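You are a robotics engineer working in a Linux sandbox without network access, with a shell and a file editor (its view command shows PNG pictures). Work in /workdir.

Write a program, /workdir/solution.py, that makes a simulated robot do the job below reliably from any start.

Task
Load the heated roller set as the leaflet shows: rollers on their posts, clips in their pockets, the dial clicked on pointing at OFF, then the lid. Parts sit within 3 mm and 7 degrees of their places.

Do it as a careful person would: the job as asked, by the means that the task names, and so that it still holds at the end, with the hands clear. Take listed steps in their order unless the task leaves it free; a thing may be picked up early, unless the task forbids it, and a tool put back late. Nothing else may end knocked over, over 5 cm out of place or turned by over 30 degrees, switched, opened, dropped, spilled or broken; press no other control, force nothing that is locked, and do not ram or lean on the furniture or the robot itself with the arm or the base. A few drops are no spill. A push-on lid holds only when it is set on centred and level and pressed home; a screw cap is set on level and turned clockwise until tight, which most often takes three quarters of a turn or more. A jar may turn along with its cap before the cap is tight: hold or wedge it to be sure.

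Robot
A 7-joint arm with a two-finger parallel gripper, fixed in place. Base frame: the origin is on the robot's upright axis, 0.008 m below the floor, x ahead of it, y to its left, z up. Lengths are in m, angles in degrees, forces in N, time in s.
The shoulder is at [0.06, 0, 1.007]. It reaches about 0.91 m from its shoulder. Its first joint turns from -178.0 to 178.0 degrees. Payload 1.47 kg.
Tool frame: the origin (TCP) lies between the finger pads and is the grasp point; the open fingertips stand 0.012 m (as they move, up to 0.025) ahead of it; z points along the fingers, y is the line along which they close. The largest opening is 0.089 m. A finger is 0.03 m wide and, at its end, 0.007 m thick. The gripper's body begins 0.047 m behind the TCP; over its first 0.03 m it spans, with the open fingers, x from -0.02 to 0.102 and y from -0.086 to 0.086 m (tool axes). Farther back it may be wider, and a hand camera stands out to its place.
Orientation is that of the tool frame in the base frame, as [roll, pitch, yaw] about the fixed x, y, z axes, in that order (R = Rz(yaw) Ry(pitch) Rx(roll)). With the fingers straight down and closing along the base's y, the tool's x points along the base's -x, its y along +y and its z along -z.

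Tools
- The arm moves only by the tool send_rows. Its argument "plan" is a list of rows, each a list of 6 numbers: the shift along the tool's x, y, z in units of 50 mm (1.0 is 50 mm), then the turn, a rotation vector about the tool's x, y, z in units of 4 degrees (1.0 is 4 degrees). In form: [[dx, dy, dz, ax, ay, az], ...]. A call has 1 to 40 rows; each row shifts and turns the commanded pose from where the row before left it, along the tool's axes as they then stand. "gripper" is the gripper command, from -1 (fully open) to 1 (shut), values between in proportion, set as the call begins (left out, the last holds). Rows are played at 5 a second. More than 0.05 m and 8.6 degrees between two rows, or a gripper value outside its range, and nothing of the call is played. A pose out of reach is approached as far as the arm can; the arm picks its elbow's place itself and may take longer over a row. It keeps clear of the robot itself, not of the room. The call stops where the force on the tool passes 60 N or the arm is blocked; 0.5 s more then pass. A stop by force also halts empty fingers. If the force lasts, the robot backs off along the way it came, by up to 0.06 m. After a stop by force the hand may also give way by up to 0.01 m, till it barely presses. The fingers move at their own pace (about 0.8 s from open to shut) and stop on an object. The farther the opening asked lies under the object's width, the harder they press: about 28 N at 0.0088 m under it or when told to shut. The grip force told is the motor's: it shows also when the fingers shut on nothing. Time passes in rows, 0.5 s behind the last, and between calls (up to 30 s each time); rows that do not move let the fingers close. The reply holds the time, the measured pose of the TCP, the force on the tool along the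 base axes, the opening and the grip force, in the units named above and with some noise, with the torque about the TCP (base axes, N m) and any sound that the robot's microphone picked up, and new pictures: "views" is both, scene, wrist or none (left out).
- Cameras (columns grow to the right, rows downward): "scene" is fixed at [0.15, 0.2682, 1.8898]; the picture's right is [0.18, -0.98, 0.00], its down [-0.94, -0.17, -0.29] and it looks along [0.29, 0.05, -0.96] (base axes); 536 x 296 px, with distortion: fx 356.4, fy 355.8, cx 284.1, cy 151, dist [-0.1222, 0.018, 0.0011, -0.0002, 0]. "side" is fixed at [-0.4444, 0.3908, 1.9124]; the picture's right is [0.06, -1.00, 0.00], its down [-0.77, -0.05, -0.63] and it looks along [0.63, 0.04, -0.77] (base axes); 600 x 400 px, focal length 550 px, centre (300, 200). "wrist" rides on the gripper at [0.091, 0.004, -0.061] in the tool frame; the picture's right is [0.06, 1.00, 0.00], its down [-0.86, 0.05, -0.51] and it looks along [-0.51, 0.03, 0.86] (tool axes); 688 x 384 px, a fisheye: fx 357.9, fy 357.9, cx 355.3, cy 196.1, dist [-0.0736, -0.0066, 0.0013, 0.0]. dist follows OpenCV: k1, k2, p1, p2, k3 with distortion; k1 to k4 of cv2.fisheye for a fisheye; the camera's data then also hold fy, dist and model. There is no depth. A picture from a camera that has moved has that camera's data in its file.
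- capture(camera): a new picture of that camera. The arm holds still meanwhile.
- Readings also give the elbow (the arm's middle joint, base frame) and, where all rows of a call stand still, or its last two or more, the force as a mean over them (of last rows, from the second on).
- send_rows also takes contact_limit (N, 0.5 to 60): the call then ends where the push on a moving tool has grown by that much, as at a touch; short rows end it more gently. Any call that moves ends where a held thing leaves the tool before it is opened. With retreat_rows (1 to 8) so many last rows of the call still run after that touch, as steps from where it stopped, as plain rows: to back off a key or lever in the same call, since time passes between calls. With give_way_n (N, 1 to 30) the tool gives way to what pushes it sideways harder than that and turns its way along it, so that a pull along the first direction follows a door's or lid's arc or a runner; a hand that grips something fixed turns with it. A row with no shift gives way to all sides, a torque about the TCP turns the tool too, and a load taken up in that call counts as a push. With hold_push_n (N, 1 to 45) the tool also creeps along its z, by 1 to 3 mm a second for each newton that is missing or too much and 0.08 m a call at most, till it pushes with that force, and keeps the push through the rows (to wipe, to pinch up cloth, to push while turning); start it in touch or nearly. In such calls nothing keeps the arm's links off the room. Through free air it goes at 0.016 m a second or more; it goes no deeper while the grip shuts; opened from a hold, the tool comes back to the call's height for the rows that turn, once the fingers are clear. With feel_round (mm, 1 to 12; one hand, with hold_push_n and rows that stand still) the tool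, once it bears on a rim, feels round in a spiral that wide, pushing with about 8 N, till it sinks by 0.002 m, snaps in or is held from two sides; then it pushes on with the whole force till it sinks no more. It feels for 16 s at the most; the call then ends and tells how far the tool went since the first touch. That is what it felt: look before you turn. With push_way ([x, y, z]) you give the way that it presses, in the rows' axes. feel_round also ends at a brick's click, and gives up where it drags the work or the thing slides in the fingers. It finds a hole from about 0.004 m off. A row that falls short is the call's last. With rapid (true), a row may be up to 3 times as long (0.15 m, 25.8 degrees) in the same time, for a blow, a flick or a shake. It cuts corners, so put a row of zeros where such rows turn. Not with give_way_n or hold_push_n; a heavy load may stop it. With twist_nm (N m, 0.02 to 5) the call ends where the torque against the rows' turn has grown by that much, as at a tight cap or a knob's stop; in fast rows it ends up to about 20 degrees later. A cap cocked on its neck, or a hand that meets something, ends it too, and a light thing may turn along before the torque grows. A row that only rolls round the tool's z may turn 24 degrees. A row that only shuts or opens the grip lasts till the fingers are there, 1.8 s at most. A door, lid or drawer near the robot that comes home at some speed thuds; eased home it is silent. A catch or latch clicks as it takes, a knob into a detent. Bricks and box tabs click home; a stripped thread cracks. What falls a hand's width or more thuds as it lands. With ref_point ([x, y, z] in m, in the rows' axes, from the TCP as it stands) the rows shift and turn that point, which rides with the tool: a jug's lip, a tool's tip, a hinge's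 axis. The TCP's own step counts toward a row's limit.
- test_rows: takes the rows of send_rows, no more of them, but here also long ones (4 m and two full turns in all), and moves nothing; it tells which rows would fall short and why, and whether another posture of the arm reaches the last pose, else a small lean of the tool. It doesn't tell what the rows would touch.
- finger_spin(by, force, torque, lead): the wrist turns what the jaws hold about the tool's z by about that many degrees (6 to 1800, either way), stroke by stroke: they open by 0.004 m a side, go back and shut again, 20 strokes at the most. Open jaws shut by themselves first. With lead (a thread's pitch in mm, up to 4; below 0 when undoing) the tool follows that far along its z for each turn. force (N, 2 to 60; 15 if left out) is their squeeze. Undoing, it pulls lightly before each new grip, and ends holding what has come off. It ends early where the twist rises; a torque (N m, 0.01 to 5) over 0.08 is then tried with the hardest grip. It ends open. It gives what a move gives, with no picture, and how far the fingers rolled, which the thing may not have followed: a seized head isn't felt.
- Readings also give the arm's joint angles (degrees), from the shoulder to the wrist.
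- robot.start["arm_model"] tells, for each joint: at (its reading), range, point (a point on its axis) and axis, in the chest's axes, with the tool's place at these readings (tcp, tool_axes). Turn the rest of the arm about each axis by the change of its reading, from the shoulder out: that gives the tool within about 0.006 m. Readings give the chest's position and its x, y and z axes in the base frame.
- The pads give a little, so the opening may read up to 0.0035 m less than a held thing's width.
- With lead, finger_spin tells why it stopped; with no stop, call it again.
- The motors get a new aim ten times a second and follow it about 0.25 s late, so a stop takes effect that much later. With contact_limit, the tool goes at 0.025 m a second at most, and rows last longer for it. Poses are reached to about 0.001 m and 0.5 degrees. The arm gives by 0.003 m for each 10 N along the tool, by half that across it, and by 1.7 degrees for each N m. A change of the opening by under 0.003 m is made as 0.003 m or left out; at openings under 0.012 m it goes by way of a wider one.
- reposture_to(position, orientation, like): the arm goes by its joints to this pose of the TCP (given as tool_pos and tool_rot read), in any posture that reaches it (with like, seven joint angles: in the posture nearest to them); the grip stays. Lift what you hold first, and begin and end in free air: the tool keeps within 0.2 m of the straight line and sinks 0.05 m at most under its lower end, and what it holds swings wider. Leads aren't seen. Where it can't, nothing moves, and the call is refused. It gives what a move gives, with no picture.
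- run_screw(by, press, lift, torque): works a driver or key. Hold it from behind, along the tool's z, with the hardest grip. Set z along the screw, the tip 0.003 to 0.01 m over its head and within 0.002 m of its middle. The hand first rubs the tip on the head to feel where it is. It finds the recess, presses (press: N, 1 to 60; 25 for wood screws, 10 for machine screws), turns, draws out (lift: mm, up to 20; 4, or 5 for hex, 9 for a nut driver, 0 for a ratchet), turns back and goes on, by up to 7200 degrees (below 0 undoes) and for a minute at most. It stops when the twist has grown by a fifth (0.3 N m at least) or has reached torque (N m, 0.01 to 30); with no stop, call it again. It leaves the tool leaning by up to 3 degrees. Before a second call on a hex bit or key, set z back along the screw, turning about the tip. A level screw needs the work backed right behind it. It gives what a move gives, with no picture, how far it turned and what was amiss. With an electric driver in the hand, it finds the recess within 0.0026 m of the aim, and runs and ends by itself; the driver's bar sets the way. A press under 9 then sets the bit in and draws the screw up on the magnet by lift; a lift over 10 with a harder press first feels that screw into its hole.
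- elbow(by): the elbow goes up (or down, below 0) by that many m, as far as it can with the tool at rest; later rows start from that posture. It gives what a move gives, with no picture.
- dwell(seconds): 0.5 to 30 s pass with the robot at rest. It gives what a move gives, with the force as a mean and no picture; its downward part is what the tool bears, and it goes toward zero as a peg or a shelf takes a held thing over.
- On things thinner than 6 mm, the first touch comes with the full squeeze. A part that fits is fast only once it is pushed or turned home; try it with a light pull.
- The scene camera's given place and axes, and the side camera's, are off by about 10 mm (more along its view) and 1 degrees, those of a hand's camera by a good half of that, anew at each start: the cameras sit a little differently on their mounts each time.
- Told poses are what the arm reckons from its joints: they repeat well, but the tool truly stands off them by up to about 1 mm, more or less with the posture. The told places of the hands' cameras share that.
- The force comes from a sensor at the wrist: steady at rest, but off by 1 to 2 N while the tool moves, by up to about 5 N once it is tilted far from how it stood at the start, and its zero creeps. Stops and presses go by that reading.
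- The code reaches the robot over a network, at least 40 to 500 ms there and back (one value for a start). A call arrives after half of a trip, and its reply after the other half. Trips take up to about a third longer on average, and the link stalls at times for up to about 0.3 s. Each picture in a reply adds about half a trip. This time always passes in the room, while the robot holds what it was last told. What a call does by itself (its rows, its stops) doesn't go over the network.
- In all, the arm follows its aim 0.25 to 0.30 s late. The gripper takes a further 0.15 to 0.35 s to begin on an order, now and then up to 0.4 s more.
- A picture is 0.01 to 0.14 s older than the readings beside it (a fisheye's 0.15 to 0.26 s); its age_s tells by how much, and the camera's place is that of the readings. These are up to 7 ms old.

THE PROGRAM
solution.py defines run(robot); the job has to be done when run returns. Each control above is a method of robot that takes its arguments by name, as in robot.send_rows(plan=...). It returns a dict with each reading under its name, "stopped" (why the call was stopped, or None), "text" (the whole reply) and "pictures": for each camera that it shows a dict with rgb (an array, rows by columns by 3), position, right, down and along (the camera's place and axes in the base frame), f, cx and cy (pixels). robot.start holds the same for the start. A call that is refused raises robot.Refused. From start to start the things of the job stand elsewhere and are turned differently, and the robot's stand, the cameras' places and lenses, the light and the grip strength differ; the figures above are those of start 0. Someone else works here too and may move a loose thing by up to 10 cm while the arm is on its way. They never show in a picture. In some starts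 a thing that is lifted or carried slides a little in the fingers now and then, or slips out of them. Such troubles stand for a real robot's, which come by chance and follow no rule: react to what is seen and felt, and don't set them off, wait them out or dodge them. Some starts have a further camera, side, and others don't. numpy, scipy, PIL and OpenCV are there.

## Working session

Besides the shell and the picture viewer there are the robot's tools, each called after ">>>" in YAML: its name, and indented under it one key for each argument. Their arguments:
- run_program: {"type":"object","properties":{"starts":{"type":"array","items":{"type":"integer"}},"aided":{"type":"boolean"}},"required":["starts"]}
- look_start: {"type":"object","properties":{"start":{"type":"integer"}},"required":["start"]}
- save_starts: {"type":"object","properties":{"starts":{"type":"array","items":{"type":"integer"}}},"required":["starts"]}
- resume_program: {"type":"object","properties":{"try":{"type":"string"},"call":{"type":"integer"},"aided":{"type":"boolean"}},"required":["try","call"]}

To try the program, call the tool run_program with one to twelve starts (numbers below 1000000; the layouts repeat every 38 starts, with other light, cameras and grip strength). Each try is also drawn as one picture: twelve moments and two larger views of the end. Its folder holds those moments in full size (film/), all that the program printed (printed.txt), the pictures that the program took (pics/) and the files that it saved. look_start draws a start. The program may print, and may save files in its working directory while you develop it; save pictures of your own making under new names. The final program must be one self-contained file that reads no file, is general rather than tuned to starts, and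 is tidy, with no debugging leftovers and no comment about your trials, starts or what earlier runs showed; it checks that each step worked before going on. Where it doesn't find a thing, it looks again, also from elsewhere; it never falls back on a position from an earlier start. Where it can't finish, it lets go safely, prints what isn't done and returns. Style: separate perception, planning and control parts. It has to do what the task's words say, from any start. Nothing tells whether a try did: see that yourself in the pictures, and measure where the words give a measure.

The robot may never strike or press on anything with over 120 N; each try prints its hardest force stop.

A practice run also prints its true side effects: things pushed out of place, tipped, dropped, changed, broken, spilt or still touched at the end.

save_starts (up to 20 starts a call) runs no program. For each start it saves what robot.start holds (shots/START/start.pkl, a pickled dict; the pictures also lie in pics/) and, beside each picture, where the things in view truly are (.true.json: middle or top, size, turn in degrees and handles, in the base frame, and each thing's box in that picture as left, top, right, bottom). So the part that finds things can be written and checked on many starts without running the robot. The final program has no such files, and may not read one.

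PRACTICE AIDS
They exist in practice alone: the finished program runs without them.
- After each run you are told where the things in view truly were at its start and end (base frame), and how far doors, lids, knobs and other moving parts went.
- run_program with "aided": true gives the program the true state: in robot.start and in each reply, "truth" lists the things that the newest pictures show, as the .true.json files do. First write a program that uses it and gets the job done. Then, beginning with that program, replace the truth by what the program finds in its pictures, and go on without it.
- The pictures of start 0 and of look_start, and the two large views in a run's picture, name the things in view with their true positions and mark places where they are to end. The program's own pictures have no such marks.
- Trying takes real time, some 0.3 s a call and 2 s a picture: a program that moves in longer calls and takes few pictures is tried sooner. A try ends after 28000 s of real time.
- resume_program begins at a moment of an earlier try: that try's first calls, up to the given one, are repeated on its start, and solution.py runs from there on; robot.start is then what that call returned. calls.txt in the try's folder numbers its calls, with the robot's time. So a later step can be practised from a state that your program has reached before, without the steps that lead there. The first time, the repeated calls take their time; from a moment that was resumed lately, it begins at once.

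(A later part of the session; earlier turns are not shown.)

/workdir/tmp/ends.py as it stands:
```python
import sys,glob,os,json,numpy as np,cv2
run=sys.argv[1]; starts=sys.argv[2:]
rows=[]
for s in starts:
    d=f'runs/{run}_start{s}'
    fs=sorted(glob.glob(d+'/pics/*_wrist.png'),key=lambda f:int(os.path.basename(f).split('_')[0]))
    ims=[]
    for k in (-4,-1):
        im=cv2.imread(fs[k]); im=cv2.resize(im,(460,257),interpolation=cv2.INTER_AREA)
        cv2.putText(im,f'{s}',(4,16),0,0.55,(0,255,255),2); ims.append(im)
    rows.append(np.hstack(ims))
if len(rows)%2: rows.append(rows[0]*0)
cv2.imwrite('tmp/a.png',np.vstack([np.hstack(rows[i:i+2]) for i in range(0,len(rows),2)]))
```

View /workdir/tmp/a.png

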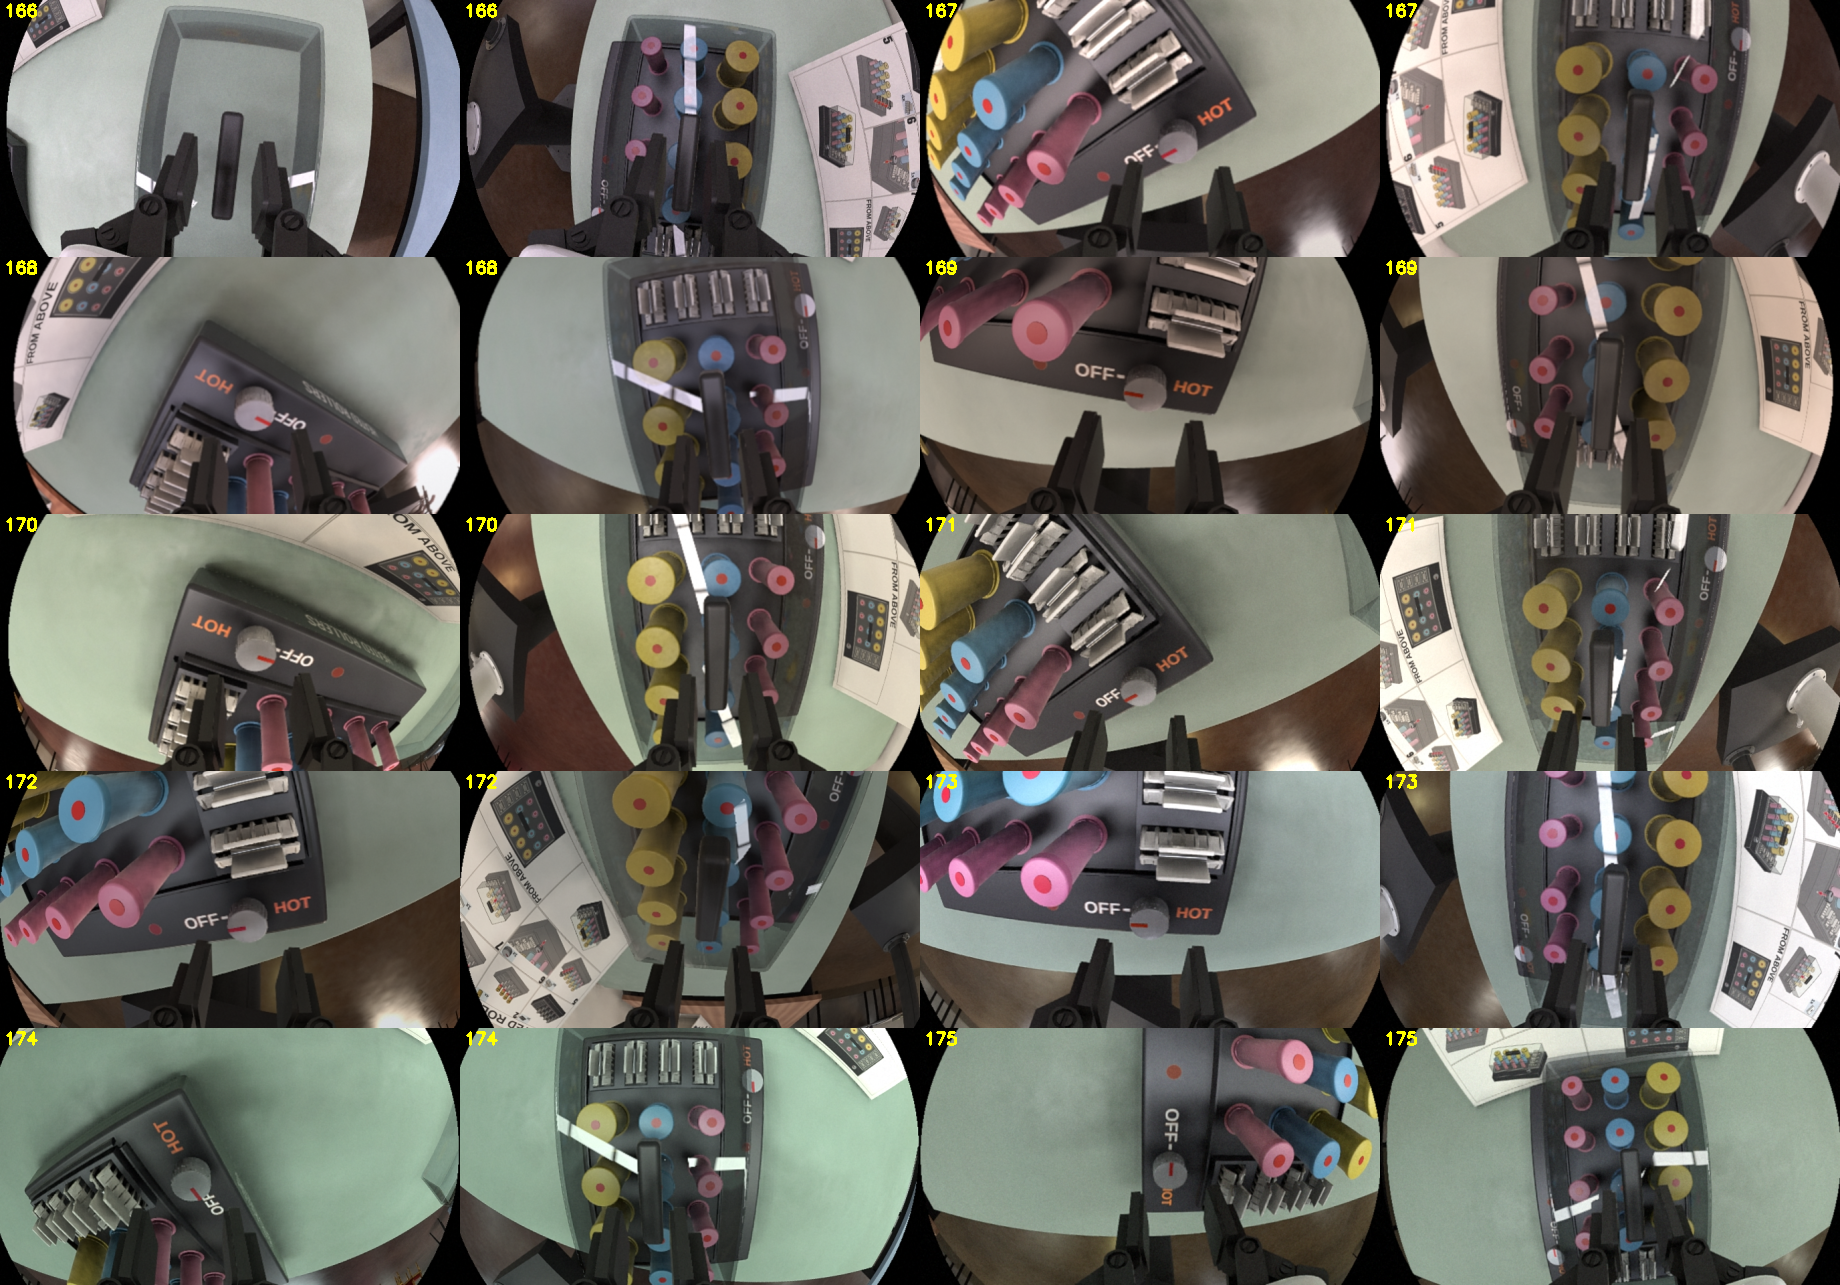

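>>> run_program:
  starts: [176,177,178,179,180,181,182,183,184,185,186,187]

```text
start 176: the program ran to its end; ended at 717 s after 360 calls; force stops 0; side effects: none; picture: runs/032_start176/film.png
truly, at the start (base frame, m): roller heater middle [0.539, 0.138, 0.79], turned -145.0 degrees; large heated roller middle [0.444, 0.418, 0.777], turned -60.0 degrees; large heated roller middle [0.443, 0.348, 0.777], turned -39.0 degrees; large heated roller middle [0.5, 0.275, 0.777], turned -162.0 degrees; large heated roller middle [0.536, -0.09, 0.777], turned -61.0 degrees; medium heated roller middle [0.332, 0.229, 0.777], turned 29.0 degrees; medium heated roller middle [0.729, -0.105, 0.777], turned -96.0 degrees; medium heated roller middle [0.631, -0.17, 0.777], turned -93.0 degrees; medium heated roller middle [0.559, 0.404, 0.777], turned -159.0 degrees; small heated roller middle [0.705, 0.033, 0.777], turned 122.0 degrees; small heated roller middle [0.365, 0.319, 0.777], turned 121.0 degrees; small heated roller middle [0.759, -0.036, 0.777], turned -28.0 degrees; small heated roller middle [0.639, -0.028, 0.777], turned -66.0 degrees; white roller clip middle [0.251, 0.388, 0.765], turned 71.0 degrees; white roller clip middle [0.349, 0.37, 0.765], turned -68.0 degrees; white roller clip middle [0.311, 0.47, 0.765], turned -168.0 degrees
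truly, at the end (base frame, m): roller heater middle [0.539, 0.138, 0.79], turned -145.0 degrees; large heated roller middle [0.536, 0.062, 0.819], turned -99.0 degrees; large heated roller middle [0.658, 0.147, 0.819], turned -64.0 degrees; large heated roller middle [0.577, 0.09, 0.819], turned 98.0 degrees; large heated roller middle [0.618, 0.118, 0.819], turned -42.0 degrees; medium heated roller middle [0.631, 0.185, 0.819], turned -23.0 degrees; medium heated roller middle [0.51, 0.099, 0.819], turned -102.0 degrees; medium heated roller middle [0.591, 0.157, 0.819], turned -77.0 degrees; medium heated roller middle [0.55, 0.128, 0.819], turned 147.0 degrees; small heated roller middle [0.527, 0.162, 0.819], turned 97.0 degrees; small heated roller middle [0.608, 0.219, 0.819], turned 6.0 degrees; small heated roller middle [0.486, 0.133, 0.819], turned -52.0 degrees; small heated roller middle [0.567, 0.19, 0.819], turned -92.0 degrees; white roller clip middle [0.477, 0.053, 0.807], turned 35.0 degrees; white roller clip middle [0.46, 0.079, 0.807], turned -145.0 degrees; white roller clip middle [0.442, 0.105, 0.807], turned -145.0 degrees
Done: the set is loaded and closed.

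start 177: the program ran to its end; ended at 881 s after 422 calls; force stops 0; side effects: none; picture: runs/032_start177/film.png
truly, at the start (base frame, m): roller heater middle [0.419, 0.242, 0.777], turned -28.0 degrees; large heated roller middle [0.578, -0.121, 0.763], turned -25.0 degrees; large heated roller middle [0.548, 0.097, 0.763], turned -34.0 degrees; large heated roller middle [0.515, 0.013, 0.763], turned 125.0 degrees; large heated roller middle [0.61, -0.028, 0.763], turned 95.0 degrees; medium heated roller middle [0.168, 0.416, 0.763], turned 49.0 degrees; medium heated roller middle [0.335, 0.444, 0.763], turned 98.0 degrees; medium heated roller middle [0.193, 0.349, 0.763], turned 81.0 degrees; medium heated roller middle [0.237, 0.273, 0.763], turned -142.0 degrees; small heated roller middle [0.713, 0.201, 0.763], turned 1.0 degrees; small heated roller middle [0.23, 0.312, 0.763], turned 101.0 degrees; small heated roller middle [0.283, 0.407, 0.763], turned 129.0 degrees; small heated roller middle [0.6, 0.081, 0.763], turned -93.0 degrees; white roller clip middle [0.05, 0.48, 0.75], turned -77.0 degrees; white roller clip middle [0.211, 0.482, 0.75], turned -30.0 degrees; white roller clip middle [0.167, 0.541, 0.75], turned -129.0 degrees
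truly, at the end (base frame, m): roller heater middle [0.419, 0.242, 0.777], turned -28.0 degrees; large heated roller middle [0.491, 0.277, 0.807], turned 18.0 degrees; large heated roller middle [0.445, 0.301, 0.807], turned -17.0 degrees; large heated roller middle [0.4, 0.324, 0.807], turned 143.0 degrees; large heated roller middle [0.354, 0.348, 0.807], turned 149.0 degrees; medium heated roller middle [0.377, 0.281, 0.807], turned 18.0 degrees; medium heated roller middle [0.467, 0.234, 0.807], turned 25.0 degrees; medium heated roller middle [0.423, 0.258, 0.807], turned 24.0 degrees; medium heated roller middle [0.331, 0.305, 0.807], turned 132.0 degrees; small heated roller middle [0.402, 0.22, 0.807], turned 18.0 degrees; small heated roller middle [0.312, 0.267, 0.807], turned 89.0 degrees; small heated roller middle [0.357, 0.244, 0.807], turned 17.0 degrees; small heated roller middle [0.448, 0.196, 0.807], turned -77.0 degrees; white roller clip middle [0.542, 0.256, 0.794], turned 153.0 degrees; white roller clip middle [0.527, 0.226, 0.794], turned 152.0 degrees; white roller clip middle [0.511, 0.197, 0.794], turned 152.0 degrees
Setback: the part slipped out of the fingers
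Done: the set is loaded and closed.

start 178: the program ran to its end; ended at 815 s after 393 calls; force stops 0; side effects: none; picture: runs/032_start178/film.png
truly, at the start (base frame, m): roller heater middle [0.523, 0.296, 0.786], turned 140.0 degrees; large heated roller middle [0.544, 0.044, 0.772], turned -23.0 degrees; large heated roller middle [0.225, 0.388, 0.772], turned -47.0 degrees; large heated roller middle [0.706, 0.182, 0.772], turned -126.0 degrees; large heated roller middle [0.646, -0.067, 0.772], turned 37.0 degrees; medium heated roller middle [0.322, 0.472, 0.772], turned 1.0 degrees; medium heated roller middle [0.497, 0.485, 0.772], turned 154.0 degrees; medium heated roller middle [0.328, 0.337, 0.772], turned -179.0 degrees; medium heated roller middle [0.642, 0.053, 0.772], turned 122.0 degrees; small heated roller middle [0.58, -0.019, 0.772], turned -51.0 degrees; small heated roller middle [0.39, 0.404, 0.772], turned -161.0 degrees; small heated roller middle [0.461, 0.063, 0.772], turned -89.0 degrees; small heated roller middle [0.291, 0.431, 0.772], turned 143.0 degrees; white roller clip middle [0.249, 0.509, 0.759], turned -128.0 degrees; white roller clip middle [0.369, 0.549, 0.759], turned -155.0 degrees; white roller clip middle [0.308, 0.569, 0.759], turned 125.0 degrees
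truly, at the end (base frame, m): roller heater middle [0.523, 0.296, 0.786], turned 140.0 degrees; large heated roller middle [0.524, 0.212, 0.815], turned -18.0 degrees; large heated roller middle [0.485, 0.244, 0.815], turned -114.0 degrees; large heated roller middle [0.446, 0.277, 0.815], turned -105.0 degrees; large heated roller middle [0.563, 0.18, 0.815], turned 62.0 degrees; medium heated roller middle [0.477, 0.313, 0.815], turned -24.0 degrees; medium heated roller middle [0.555, 0.249, 0.815], turned 132.0 degrees; medium heated roller middle [0.516, 0.281, 0.815], turned 82.0 degrees; medium heated roller middle [0.594, 0.216, 0.815], turned 142.0 degrees; small heated roller middle [0.542, 0.314, 0.815], turned -15.0 degrees; small heated roller middle [0.621, 0.249, 0.815], turned 83.0 degrees; small heated roller middle [0.581, 0.282, 0.815], turned -75.0 degrees; small heated roller middle [0.503, 0.347, 0.815], turned 114.0 degrees; white roller clip middle [0.463, 0.383, 0.803], turned 141.0 degrees; white roller clip middle [0.421, 0.332, 0.803], turned 140.0 degrees; white roller clip middle [0.442, 0.357, 0.803], turned -40.0 degrees
Setback: the clip part does not lie as it seemed to
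Done: the set is loaded and closed.

start 179: the program ran to its end; ended at 693 s after 355 calls; force stops 0; side effects: none; picture: runs/032_start179/film.png
truly, at the start (base frame, m): roller heater middle [0.517, 0.332, 0.775], turned 152.0 degrees; large heated roller middle [0.361, 0.436, 0.761], turned -29.0 degrees; large heated roller middle [0.451, 0.52, 0.761], turned -153.0 degrees; large heated roller middle [0.742, 0.19, 0.761], turned 155.0 degrees; large heated roller middle [0.702, 0.118, 0.761], turned -68.0 degrees; medium heated roller middle [0.523, 0.132, 0.761], turned 174.0 degrees; medium heated roller middle [0.25, 0.422, 0.761], turned 141.0 degrees; medium heated roller middle [0.304, 0.481, 0.761], turned -48.0 degrees; medium heated roller middle [0.318, 0.368, 0.761], turned 177.0 degrees; small heated roller middle [0.418, 0.6, 0.761], turned -37.0 degrees; small heated roller middle [0.6, 0.036, 0.761], turned -131.0 degrees; small heated roller middle [0.486, 0.162, 0.761], turned -22.0 degrees; small heated roller middle [0.833, 0.194, 0.761], turned 32.0 degrees; white roller clip middle [0.194, 0.429, 0.748], turned 9.0 degrees; white roller clip middle [0.155, 0.516, 0.748], turned 175.0 degrees; white roller clip middle [0.264, 0.555, 0.748], turned 88.0 degrees
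truly, at the end (base frame, m): roller heater middle [0.517, 0.332, 0.775], turned 152.0 degrees; large heated roller middle [0.445, 0.298, 0.805], turned -72.0 degrees; large heated roller middle [0.536, 0.25, 0.805], turned 135.0 degrees; large heated roller middle [0.491, 0.274, 0.805], turned 172.0 degrees; large heated roller middle [0.58, 0.226, 0.805], turned -50.0 degrees; medium heated roller middle [0.467, 0.341, 0.805], turned -149.0 degrees; medium heated roller middle [0.558, 0.293, 0.805], turned 91.0 degrees; medium heated roller middle [0.603, 0.269, 0.805], turned -83.0 degrees; medium heated roller middle [0.513, 0.317, 0.805], turned 155.0 degrees; small heated roller middle [0.578, 0.33, 0.805], turned -88.0 degrees; small heated roller middle [0.533, 0.354, 0.805], turned -99.0 degrees; small heated roller middle [0.488, 0.378, 0.805], turned 24.0 degrees; small heated roller middle [0.623, 0.306, 0.805], turned 93.0 degrees; white roller clip middle [0.44, 0.406, 0.792], turned -28.0 degrees; white roller clip middle [0.425, 0.376, 0.792], turned 152.0 degrees; white roller clip middle [0.41, 0.347, 0.792], turned -28.0 degrees
Setback: the clip part does not lie as it seemed to
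Done: the set is loaded and closed.

start 180: the program ran to its end; ended at 835 s after 411 calls; force stops 0; side effects: none; picture: runs/032_start180/film.png
truly, at the start (base frame, m): roller heater middle [0.407, 0.392, 0.785], turned -36.0 degrees; large heated roller middle [0.641, 0.166, 0.772], turned -8.0 degrees; large heated roller middle [0.653, 0.415, 0.772], turned -40.0 degrees; large heated roller middle [0.54, 0.144, 0.772], turned -119.0 degrees; large heated roller middle [0.36, 0.68, 0.772], turned -80.0 degrees; medium heated roller middle [0.566, 0.219, 0.772], turned -80.0 degrees; medium heated roller middle [0.553, 0.296, 0.772], turned 93.0 degrees; medium heated roller middle [0.333, 0.604, 0.772], turned 51.0 degrees; medium heated roller middle [0.168, 0.473, 0.772], turned -143.0 degrees; small heated roller middle [0.255, 0.529, 0.772], turned -22.0 degrees; small heated roller middle [0.539, 0.464, 0.772], turned -154.0 degrees; small heated roller middle [0.367, 0.636, 0.772], turned -23.0 degrees; small heated roller middle [0.154, 0.521, 0.772], turned 27.0 degrees; white roller clip middle [0.048, 0.571, 0.759], turned 164.0 degrees; white roller clip middle [0.131, 0.606, 0.759], turned -11.0 degrees; white roller clip middle [0.242, 0.467, 0.759], turned -176.0 degrees
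truly, at the end (base frame, m): roller heater middle [0.408, 0.392, 0.785], turned -36.0 degrees; large heated roller middle [0.441, 0.445, 0.815], turned -17.0 degrees; large heated roller middle [0.483, 0.415, 0.815], turned -32.0 degrees; large heated roller middle [0.4, 0.476, 0.815], turned -125.0 degrees; large heated roller middle [0.359, 0.505, 0.815], turned -87.0 degrees; medium heated roller middle [0.331, 0.467, 0.815], turned -45.0 degrees; medium heated roller middle [0.454, 0.377, 0.815], turned 146.0 degrees; medium heated roller middle [0.372, 0.436, 0.815], turned 40.0 degrees; medium heated roller middle [0.413, 0.407, 0.815], turned -168.0 degrees; small heated roller middle [0.388, 0.373, 0.815], turned -43.0 degrees; small heated roller middle [0.307, 0.433, 0.815], turned -139.0 degrees; small heated roller middle [0.429, 0.343, 0.815], turned -44.0 degrees; small heated roller middle [0.347, 0.403, 0.815], turned -3.0 degrees; white roller clip middle [0.51, 0.362, 0.802], turned -36.0 degrees; white roller clip middle [0.492, 0.335, 0.802], turned 144.0 degrees; white roller clip middle [0.531, 0.388, 0.802], turned -36.0 degrees
Setback: the fingers did not close on the clip part
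Setback: the heater is no longer where it was
Setback: the heater is no longer where it was
Done: the set is loaded and closed.

start 181: the program ran to its end; ended at 667 s after 359 calls; force stops 0; side effects: none; picture: runs/032_start181/film.png
truly, at the start (base frame, m): roller heater middle [0.483, 0.215, 0.782], turned -139.0 degrees; large heated roller middle [0.484, 0.394, 0.768], turned -70.0 degrees; large heated roller middle [0.526, 0.055, 0.768], turned -30.0 degrees; large heated roller middle [0.599, 0.057, 0.768], turned -153.0 degrees; large heated roller middle [0.297, 0.531, 0.768], turned 149.0 degrees; medium heated roller middle [0.327, 0.378, 0.768], turned -130.0 degrees; medium heated roller middle [0.531, 0.003, 0.768], turned -98.0 degrees; medium heated roller middle [0.219, 0.326, 0.768], turned 150.0 degrees; medium heated roller middle [0.475, 0.011, 0.768], turned -180.0 degrees; small heated roller middle [0.286, 0.242, 0.768], turned 18.0 degrees; small heated roller middle [0.429, 0.015, 0.768], turned -62.0 degrees; small heated roller middle [0.681, 0.147, 0.768], turned -114.0 degrees; small heated roller middle [0.366, 0.444, 0.768], turned -80.0 degrees; white roller clip middle [0.143, 0.403, 0.755], turned -97.0 degrees; white roller clip middle [0.18, 0.435, 0.755], turned -72.0 degrees; white roller clip middle [0.29, 0.651, 0.755], turned -156.0 degrees
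truly, at the end (base frame, m): roller heater middle [0.482, 0.215, 0.782], turned -139.0 degrees; large heated roller middle [0.605, 0.237, 0.812], turned -164.0 degrees; large heated roller middle [0.488, 0.136, 0.812], turned 40.0 degrees; large heated roller middle [0.527, 0.169, 0.812], turned -140.0 degrees; large heated roller middle [0.566, 0.203, 0.812], turned 98.0 degrees; medium heated roller middle [0.495, 0.206, 0.812], turned 171.0 degrees; medium heated roller middle [0.456, 0.172, 0.812], turned -114.0 degrees; medium heated roller middle [0.534, 0.24, 0.812], turned 76.0 degrees; medium heated roller middle [0.573, 0.273, 0.812], turned -177.0 degrees; small heated roller middle [0.429, 0.205, 0.812], turned -45.0 degrees; small heated roller middle [0.506, 0.272, 0.812], turned -50.0 degrees; small heated roller middle [0.545, 0.305, 0.812], turned -89.0 degrees; small heated roller middle [0.468, 0.238, 0.812], turned -98.0 degrees; white roller clip middle [0.429, 0.12, 0.799], turned -139.0 degrees; white roller clip middle [0.451, 0.096, 0.799], turned -139.0 degrees; white roller clip middle [0.386, 0.17, 0.799], turned -139.0 degrees
Setback: the large part does not lie as it seemed to
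Done: the set is loaded and closed.

start 182: the program ran to its end; ended at 770 s after 356 calls; force stops 0; side effects: none; picture: runs/032_start182/film.png
truly, at the start (base frame, m): roller heater middle [0.405, 0.236, 0.785], turned 142.0 degrees; large heated roller middle [0.64, 0.073, 0.772], turned -48.0 degrees; large heated roller middle [0.485, 0.422, 0.772], turned -119.0 degrees; large heated roller middle [0.575, 0.138, 0.772], turned 172.0 degrees; large heated roller middle [0.584, 0.008, 0.772], turned 168.0 degrees; medium heated roller middle [0.211, 0.311, 0.772], turned 9.0 degrees; medium heated roller middle [0.608, 0.32, 0.772], turned -59.0 degrees; medium heated roller middle [0.282, 0.403, 0.772], turned 57.0 degrees; medium heated roller middle [0.367, 0.511, 0.772], turned 50.0 degrees; small heated roller middle [0.526, 0.077, 0.772], turned 10.0 degrees; small heated roller middle [0.633, 0.214, 0.772], turned 102.0 degrees; small heated roller middle [0.144, 0.326, 0.772], turned -166.0 degrees; small heated roller middle [0.194, 0.252, 0.772], turned 168.0 degrees; white roller clip middle [0.093, 0.382, 0.759], turned 144.0 degrees; white roller clip middle [0.079, 0.451, 0.759], turned -51.0 degrees; white roller clip middle [0.239, 0.569, 0.759], turned -22.0 degrees
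truly, at the end (base frame, m): roller heater middle [0.405, 0.236, 0.785], turned 142.0 degrees; large heated roller middle [0.448, 0.121, 0.815], turned -42.0 degrees; large heated roller middle [0.328, 0.215, 0.815], turned -123.0 degrees; large heated roller middle [0.408, 0.152, 0.815], turned 166.0 degrees; large heated roller middle [0.369, 0.184, 0.815], turned 171.0 degrees; medium heated roller middle [0.358, 0.253, 0.815], turned -18.0 degrees; medium heated roller middle [0.478, 0.158, 0.815], turned -66.0 degrees; medium heated roller middle [0.438, 0.19, 0.815], turned 19.0 degrees; medium heated roller middle [0.398, 0.222, 0.815], turned -33.0 degrees; small heated roller middle [0.464, 0.223, 0.815], turned 33.0 degrees; small heated roller middle [0.385, 0.286, 0.815], turned 123.0 degrees; small heated roller middle [0.504, 0.192, 0.815], turned 140.0 degrees; small heated roller middle [0.424, 0.254, 0.815], turned 142.0 degrees; white roller clip middle [0.342, 0.321, 0.802], turned -38.0 degrees; white roller clip middle [0.322, 0.295, 0.802], turned 142.0 degrees; white roller clip middle [0.281, 0.244, 0.802], turned 142.0 degrees
Done: the set is loaded and closed.

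start 183: the program ran to its end; ended at 666 s after 361 calls; force stops 0; side effects: none; picture: runs/032_start183/film.png
truly, at the start (base frame, m): roller heater middle [0.566, 0.217, 0.787], turned -61.0 degrees; large heated roller middle [0.459, 0.354, 0.773], turned 127.0 degrees; large heated roller middle [0.718, -0.002, 0.773], turned -154.0 degrees; large heated roller middle [0.676, 0.046, 0.773], turned 140.0 degrees; large heated roller middle [0.527, 0.002, 0.773], turned 6.0 degrees; medium heated roller middle [0.583, -0.071, 0.773], turned -29.0 degrees; medium heated roller middle [0.368, 0.279, 0.773], turned 144.0 degrees; medium heated roller middle [0.536, 0.398, 0.773], turned -68.0 degrees; medium heated roller middle [0.296, 0.339, 0.773], turned -49.0 degrees; small heated roller middle [0.412, 0.364, 0.773], turned 153.0 degrees; small heated roller middle [0.74, 0.104, 0.773], turned 0.0 degrees; small heated roller middle [0.596, -0.026, 0.773], turned -60.0 degrees; small heated roller middle [0.46, 0.126, 0.773], turned -97.0 degrees; white roller clip middle [0.271, 0.439, 0.761], turned -125.0 degrees; white roller clip middle [0.374, 0.571, 0.761], turned -174.0 degrees; white roller clip middle [0.367, 0.474, 0.761], turned -55.0 degrees
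truly, at the end (base frame, m): roller heater middle [0.566, 0.217, 0.787], turned -61.0 degrees; large heated roller middle [0.618, 0.25, 0.816], turned -25.0 degrees; large heated roller middle [0.595, 0.294, 0.816], turned -124.0 degrees; large heated roller middle [0.642, 0.207, 0.816], turned 153.0 degrees; large heated roller middle [0.57, 0.337, 0.816], turned 81.0 degrees; medium heated roller middle [0.554, 0.271, 0.816], turned -38.0 degrees; medium heated roller middle [0.602, 0.184, 0.816], turned 120.0 degrees; medium heated roller middle [0.577, 0.228, 0.816], turned -144.0 degrees; medium heated roller middle [0.529, 0.314, 0.816], turned -73.0 degrees; small heated roller middle [0.517, 0.251, 0.816], turned 136.0 degrees; small heated roller middle [0.541, 0.208, 0.816], turned 12.0 degrees; small heated roller middle [0.493, 0.295, 0.816], turned -18.0 degrees; small heated roller middle [0.565, 0.164, 0.816], turned -94.0 degrees; white roller clip middle [0.674, 0.163, 0.803], turned 119.0 degrees; white roller clip middle [0.617, 0.131, 0.803], turned 119.0 degrees; white roller clip middle [0.645, 0.147, 0.803], turned 119.0 degrees
Done: the set is loaded and closed.

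start 184: the program ran to its end; ended at 637 s after 340 calls; force stops 0; side effects: none; picture: runs/032_start184/film.png
truly, at the start (base frame, m): roller heater middle [0.44, 0.253, 0.795], turned -143.0 degrees; large heated roller middle [0.373, 0.417, 0.78], turned -138.0 degrees; large heated roller middle [0.231, 0.357, 0.78], turned -76.0 degrees; large heated roller middle [0.664, 0.169, 0.78], turned 96.0 degrees; large heated roller middle [0.515, 0.035, 0.78], turned 24.0 degrees; medium heated roller middle [0.42, 0.465, 0.78], turned 77.0 degrees; medium heated roller middle [0.292, 0.373, 0.78], turned 69.0 degrees; medium heated roller middle [0.611, 0.053, 0.78], turned 128.0 degrees; medium heated roller middle [0.679, 0.093, 0.78], turned 144.0 degrees; small heated roller middle [0.459, 0.573, 0.78], turned -176.0 degrees; small heated roller middle [0.544, 0.144, 0.78], turned -71.0 degrees; small heated roller middle [0.629, 0.139, 0.78], turned -155.0 degrees; small heated roller middle [0.252, 0.316, 0.78], turned -43.0 degrees; white roller clip middle [0.205, 0.444, 0.767], turned 53.0 degrees; white roller clip middle [0.15, 0.514, 0.767], turned 146.0 degrees; white roller clip middle [0.34, 0.51, 0.767], turned -48.0 degrees
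truly, at the end (base frame, m): roller heater middle [0.44, 0.253, 0.795], turned -143.0 degrees; large heated roller middle [0.57, 0.267, 0.826], turned -164.0 degrees; large heated roller middle [0.483, 0.202, 0.826], turned -130.0 degrees; large heated roller middle [0.44, 0.169, 0.826], turned 100.0 degrees; large heated roller middle [0.526, 0.234, 0.826], turned 44.0 degrees; medium heated roller middle [0.539, 0.307, 0.826], turned 23.0 degrees; medium heated roller middle [0.496, 0.274, 0.826], turned 81.0 degrees; medium heated roller middle [0.453, 0.242, 0.826], turned 120.0 degrees; medium heated roller middle [0.41, 0.21, 0.826], turned 135.0 degrees; small heated roller middle [0.512, 0.343, 0.826], turned 162.0 degrees; small heated roller middle [0.383, 0.246, 0.826], turned -6.0 degrees; small heated roller middle [0.469, 0.311, 0.826], turned -131.0 degrees; small heated roller middle [0.426, 0.278, 0.826], turned -68.0 degrees; white roller clip middle [0.397, 0.13, 0.813], turned 37.0 degrees; white roller clip middle [0.377, 0.158, 0.813], turned 37.0 degrees; white roller clip middle [0.356, 0.185, 0.813], turned -143.0 degrees
Done: the set is loaded and closed.

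start 185: the program ran to its end; ended at 822 s after 358 calls; force stops 0; side effects: none; picture: runs/032_start185/film.png
truly, at the start (base frame, m): roller heater middle [0.549, -0.02, 0.776], turned -85.0 degrees; large heated roller middle [0.618, -0.208, 0.762], turned -65.0 degrees; large heated roller middle [0.704, -0.273, 0.762], turned 60.0 degrees; large heated roller middle [0.77, -0.155, 0.762], turned -126.0 degrees; large heated roller middle [0.473, -0.222, 0.762], turned -111.0 degrees; medium heated roller middle [0.41, 0.053, 0.762], turned -168.0 degrees; medium heated roller middle [0.687, 0.077, 0.762], turned -144.0 degrees; medium heated roller middle [0.505, -0.278, 0.762], turned 122.0 degrees; medium heated roller middle [0.557, 0.196, 0.762], turned 129.0 degrees; small heated roller middle [0.654, 0.252, 0.762], turned -70.0 degrees; small heated roller middle [0.47, 0.244, 0.762], turned -68.0 degrees; small heated roller middle [0.445, 0.155, 0.762], turned -76.0 degrees; small heated roller middle [0.585, -0.291, 0.762], turned 123.0 degrees; white roller clip middle [0.39, 0.298, 0.75], turned 160.0 degrees; white roller clip middle [0.486, 0.337, 0.75], turned -91.0 degrees; white roller clip middle [0.582, 0.347, 0.75], turned -40.0 degrees
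truly, at the end (base frame, m): roller heater middle [0.549, -0.02, 0.776], turned -85.0 degrees; large heated roller middle [0.616, -0.062, 0.805], turned -91.0 degrees; large heated roller middle [0.611, -0.011, 0.805], turned 125.0 degrees; large heated roller middle [0.603, 0.09, 0.805], turned -104.0 degrees; large heated roller middle [0.608, 0.04, 0.805], turned -121.0 degrees; medium heated roller middle [0.568, -0.066, 0.805], turned 177.0 degrees; medium heated roller middle [0.564, -0.015, 0.805], turned -154.0 degrees; medium heated roller middle [0.56, 0.036, 0.805], turned 156.0 degrees; medium heated roller middle [0.555, 0.086, 0.805], turned 116.0 degrees; small heated roller middle [0.522, -0.018, 0.805], turned -97.0 degrees; small heated roller middle [0.518, 0.032, 0.805], turned -94.0 degrees; small heated roller middle [0.514, 0.083, 0.805], turned -84.0 degrees; small heated roller middle [0.526, -0.069, 0.805], turned -149.0 degrees; white roller clip middle [0.593, -0.119, 0.793], turned 95.0 degrees; white roller clip middle [0.56, -0.12, 0.793], turned 95.0 degrees; white roller clip middle [0.528, -0.124, 0.793], turned -85.0 degrees
Done: the set is loaded and closed.

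start 186: the program ran to its end; ended at 788 s after 361 calls; force stops 0; side effects: none; picture: runs/032_start186/film.png
truly, at the start (base frame, m): roller heater middle [0.439, 0.041, 0.783], turned 82.0 degrees; large heated roller middle [0.614, 0.223, 0.77], turned -172.0 degrees; large heated roller middle [0.359, 0.244, 0.77], turned -149.0 degrees; large heated roller middle [0.536, -0.133, 0.77], turned -102.0 degrees; large heated roller middle [0.507, -0.234, 0.77], turned 26.0 degrees; medium heated roller middle [0.387, -0.129, 0.77], turned 176.0 degrees; medium heated roller middle [0.467, 0.336, 0.77], turned 161.0 degrees; medium heated roller middle [0.433, -0.321, 0.77], turned -111.0 degrees; medium heated roller middle [0.654, -0.152, 0.77], turned -57.0 degrees; small heated roller middle [0.392, -0.193, 0.77], turned 75.0 degrees; small heated roller middle [0.292, 0.128, 0.77], turned -38.0 degrees; small heated roller middle [0.448, 0.255, 0.77], turned 53.0 degrees; small heated roller middle [0.393, 0.296, 0.77], turned -51.0 degrees; white roller clip middle [0.323, 0.42, 0.757], turned 17.0 degrees; white roller clip middle [0.268, 0.353, 0.757], turned -106.0 degrees; white roller clip middle [0.314, 0.299, 0.757], turned -95.0 degrees
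truly, at the end (base frame, m): roller heater middle [0.439, 0.041, 0.783], turned 82.0 degrees; large heated roller middle [0.37, -0.003, 0.811], turned 162.0 degrees; large heated roller middle [0.364, -0.052, 0.811], turned 117.0 degrees; large heated roller middle [0.377, 0.046, 0.811], turned -42.0 degrees; large heated roller middle [0.384, 0.095, 0.811], turned 114.0 degrees; medium heated roller middle [0.43, 0.088, 0.811], turned -111.0 degrees; medium heated roller middle [0.416, -0.009, 0.811], turned 122.0 degrees; medium heated roller middle [0.409, -0.059, 0.811], turned -82.0 degrees; medium heated roller middle [0.423, 0.04, 0.811], turned -38.0 degrees; small heated roller middle [0.47, 0.082, 0.811], turned 112.0 degrees; small heated roller middle [0.457, -0.015, 0.811], turned -76.0 degrees; small heated roller middle [0.464, 0.034, 0.811], turned 21.0 degrees; small heated roller middle [0.45, -0.064, 0.811], turned -106.0 degrees; white roller clip middle [0.417, 0.144, 0.799], turned 82.0 degrees; white roller clip middle [0.448, 0.14, 0.799], turned -98.0 degrees; white roller clip middle [0.48, 0.135, 0.799], turned -98.0 degrees
Done: the set is loaded and closed.

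start 187: the program ran to its end; ended at 658 s after 377 calls; force stops 0; side effects: none; picture: runs/032_start187/film.png
truly, at the start (base frame, m): roller heater middle [0.471, 0.319, 0.78], turned -112.0 degrees; large heated roller middle [0.292, 0.406, 0.767], turned -26.0 degrees; large heated roller middle [0.405, 0.616, 0.767], turned -45.0 degrees; large heated roller middle [0.624, 0.013, 0.767], turned 141.0 degrees; large heated roller middle [0.191, 0.391, 0.767], turned 87.0 degrees; medium heated roller middle [0.566, 0.094, 0.767], turned 56.0 degrees; medium heated roller middle [0.593, 0.202, 0.767], turned 154.0 degrees; medium heated roller middle [0.23, 0.445, 0.767], turned -43.0 degrees; medium heated roller middle [0.625, 0.104, 0.767], turned 89.0 degrees; small heated roller middle [0.66, 0.271, 0.767], turned -6.0 degrees; small heated roller middle [0.754, 0.309, 0.767], turned 32.0 degrees; small heated roller middle [0.31, 0.499, 0.767], turned 155.0 degrees; small heated roller middle [0.265, 0.37, 0.767], turned 64.0 degrees; white roller clip middle [0.073, 0.528, 0.754], turned -96.0 degrees; white roller clip middle [0.092, 0.6, 0.754], turned -50.0 degrees; white roller clip middle [0.243, 0.522, 0.754], turned -135.0 degrees
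truly, at the end (base frame, m): roller heater middle [0.471, 0.319, 0.78], turned -112.0 degrees; large heated roller middle [0.512, 0.252, 0.81], turned -55.0 degrees; large heated roller middle [0.569, 0.393, 0.81], turned -65.0 degrees; large heated roller middle [0.55, 0.345, 0.81], turned 178.0 degrees; large heated roller middle [0.53, 0.299, 0.81], turned 44.0 degrees; medium heated roller middle [0.524, 0.411, 0.81], turned 68.0 degrees; medium heated roller middle [0.486, 0.317, 0.81], turned 148.0 degrees; medium heated roller middle [0.505, 0.364, 0.81], turned -90.0 degrees; medium heated roller middle [0.468, 0.27, 0.81], turned 100.0 degrees; small heated roller middle [0.429, 0.286, 0.81], turned -13.0 degrees; small heated roller middle [0.485, 0.426, 0.81], turned 12.0 degrees; small heated roller middle [0.448, 0.332, 0.81], turned 103.0 degrees; small heated roller middle [0.467, 0.379, 0.81], turned 24.0 degrees; white roller clip middle [0.497, 0.199, 0.797], turned -112.0 degrees; white roller clip middle [0.437, 0.225, 0.797], turned -112.0 degrees; white roller clip middle [0.466, 0.212, 0.797], turned -112.0 degrees
Done: the set is loaded and closed.
```

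```bash
cd /workdir && cmp solution.py runs/032_start187/solution.py && echo same && grep -n -i "trace\|open(\|pickle\|truth\|print(" solution.py; python tmp/ends.py 032 176 177 178 179 180 181 182 183 184 185 186 187
```

```text
same
2350:        print(f"Setback: {reason}")
2373:        print("Not done: " + ", ".join(undone) if undone else "Done: the set is loaded and closed.")
```

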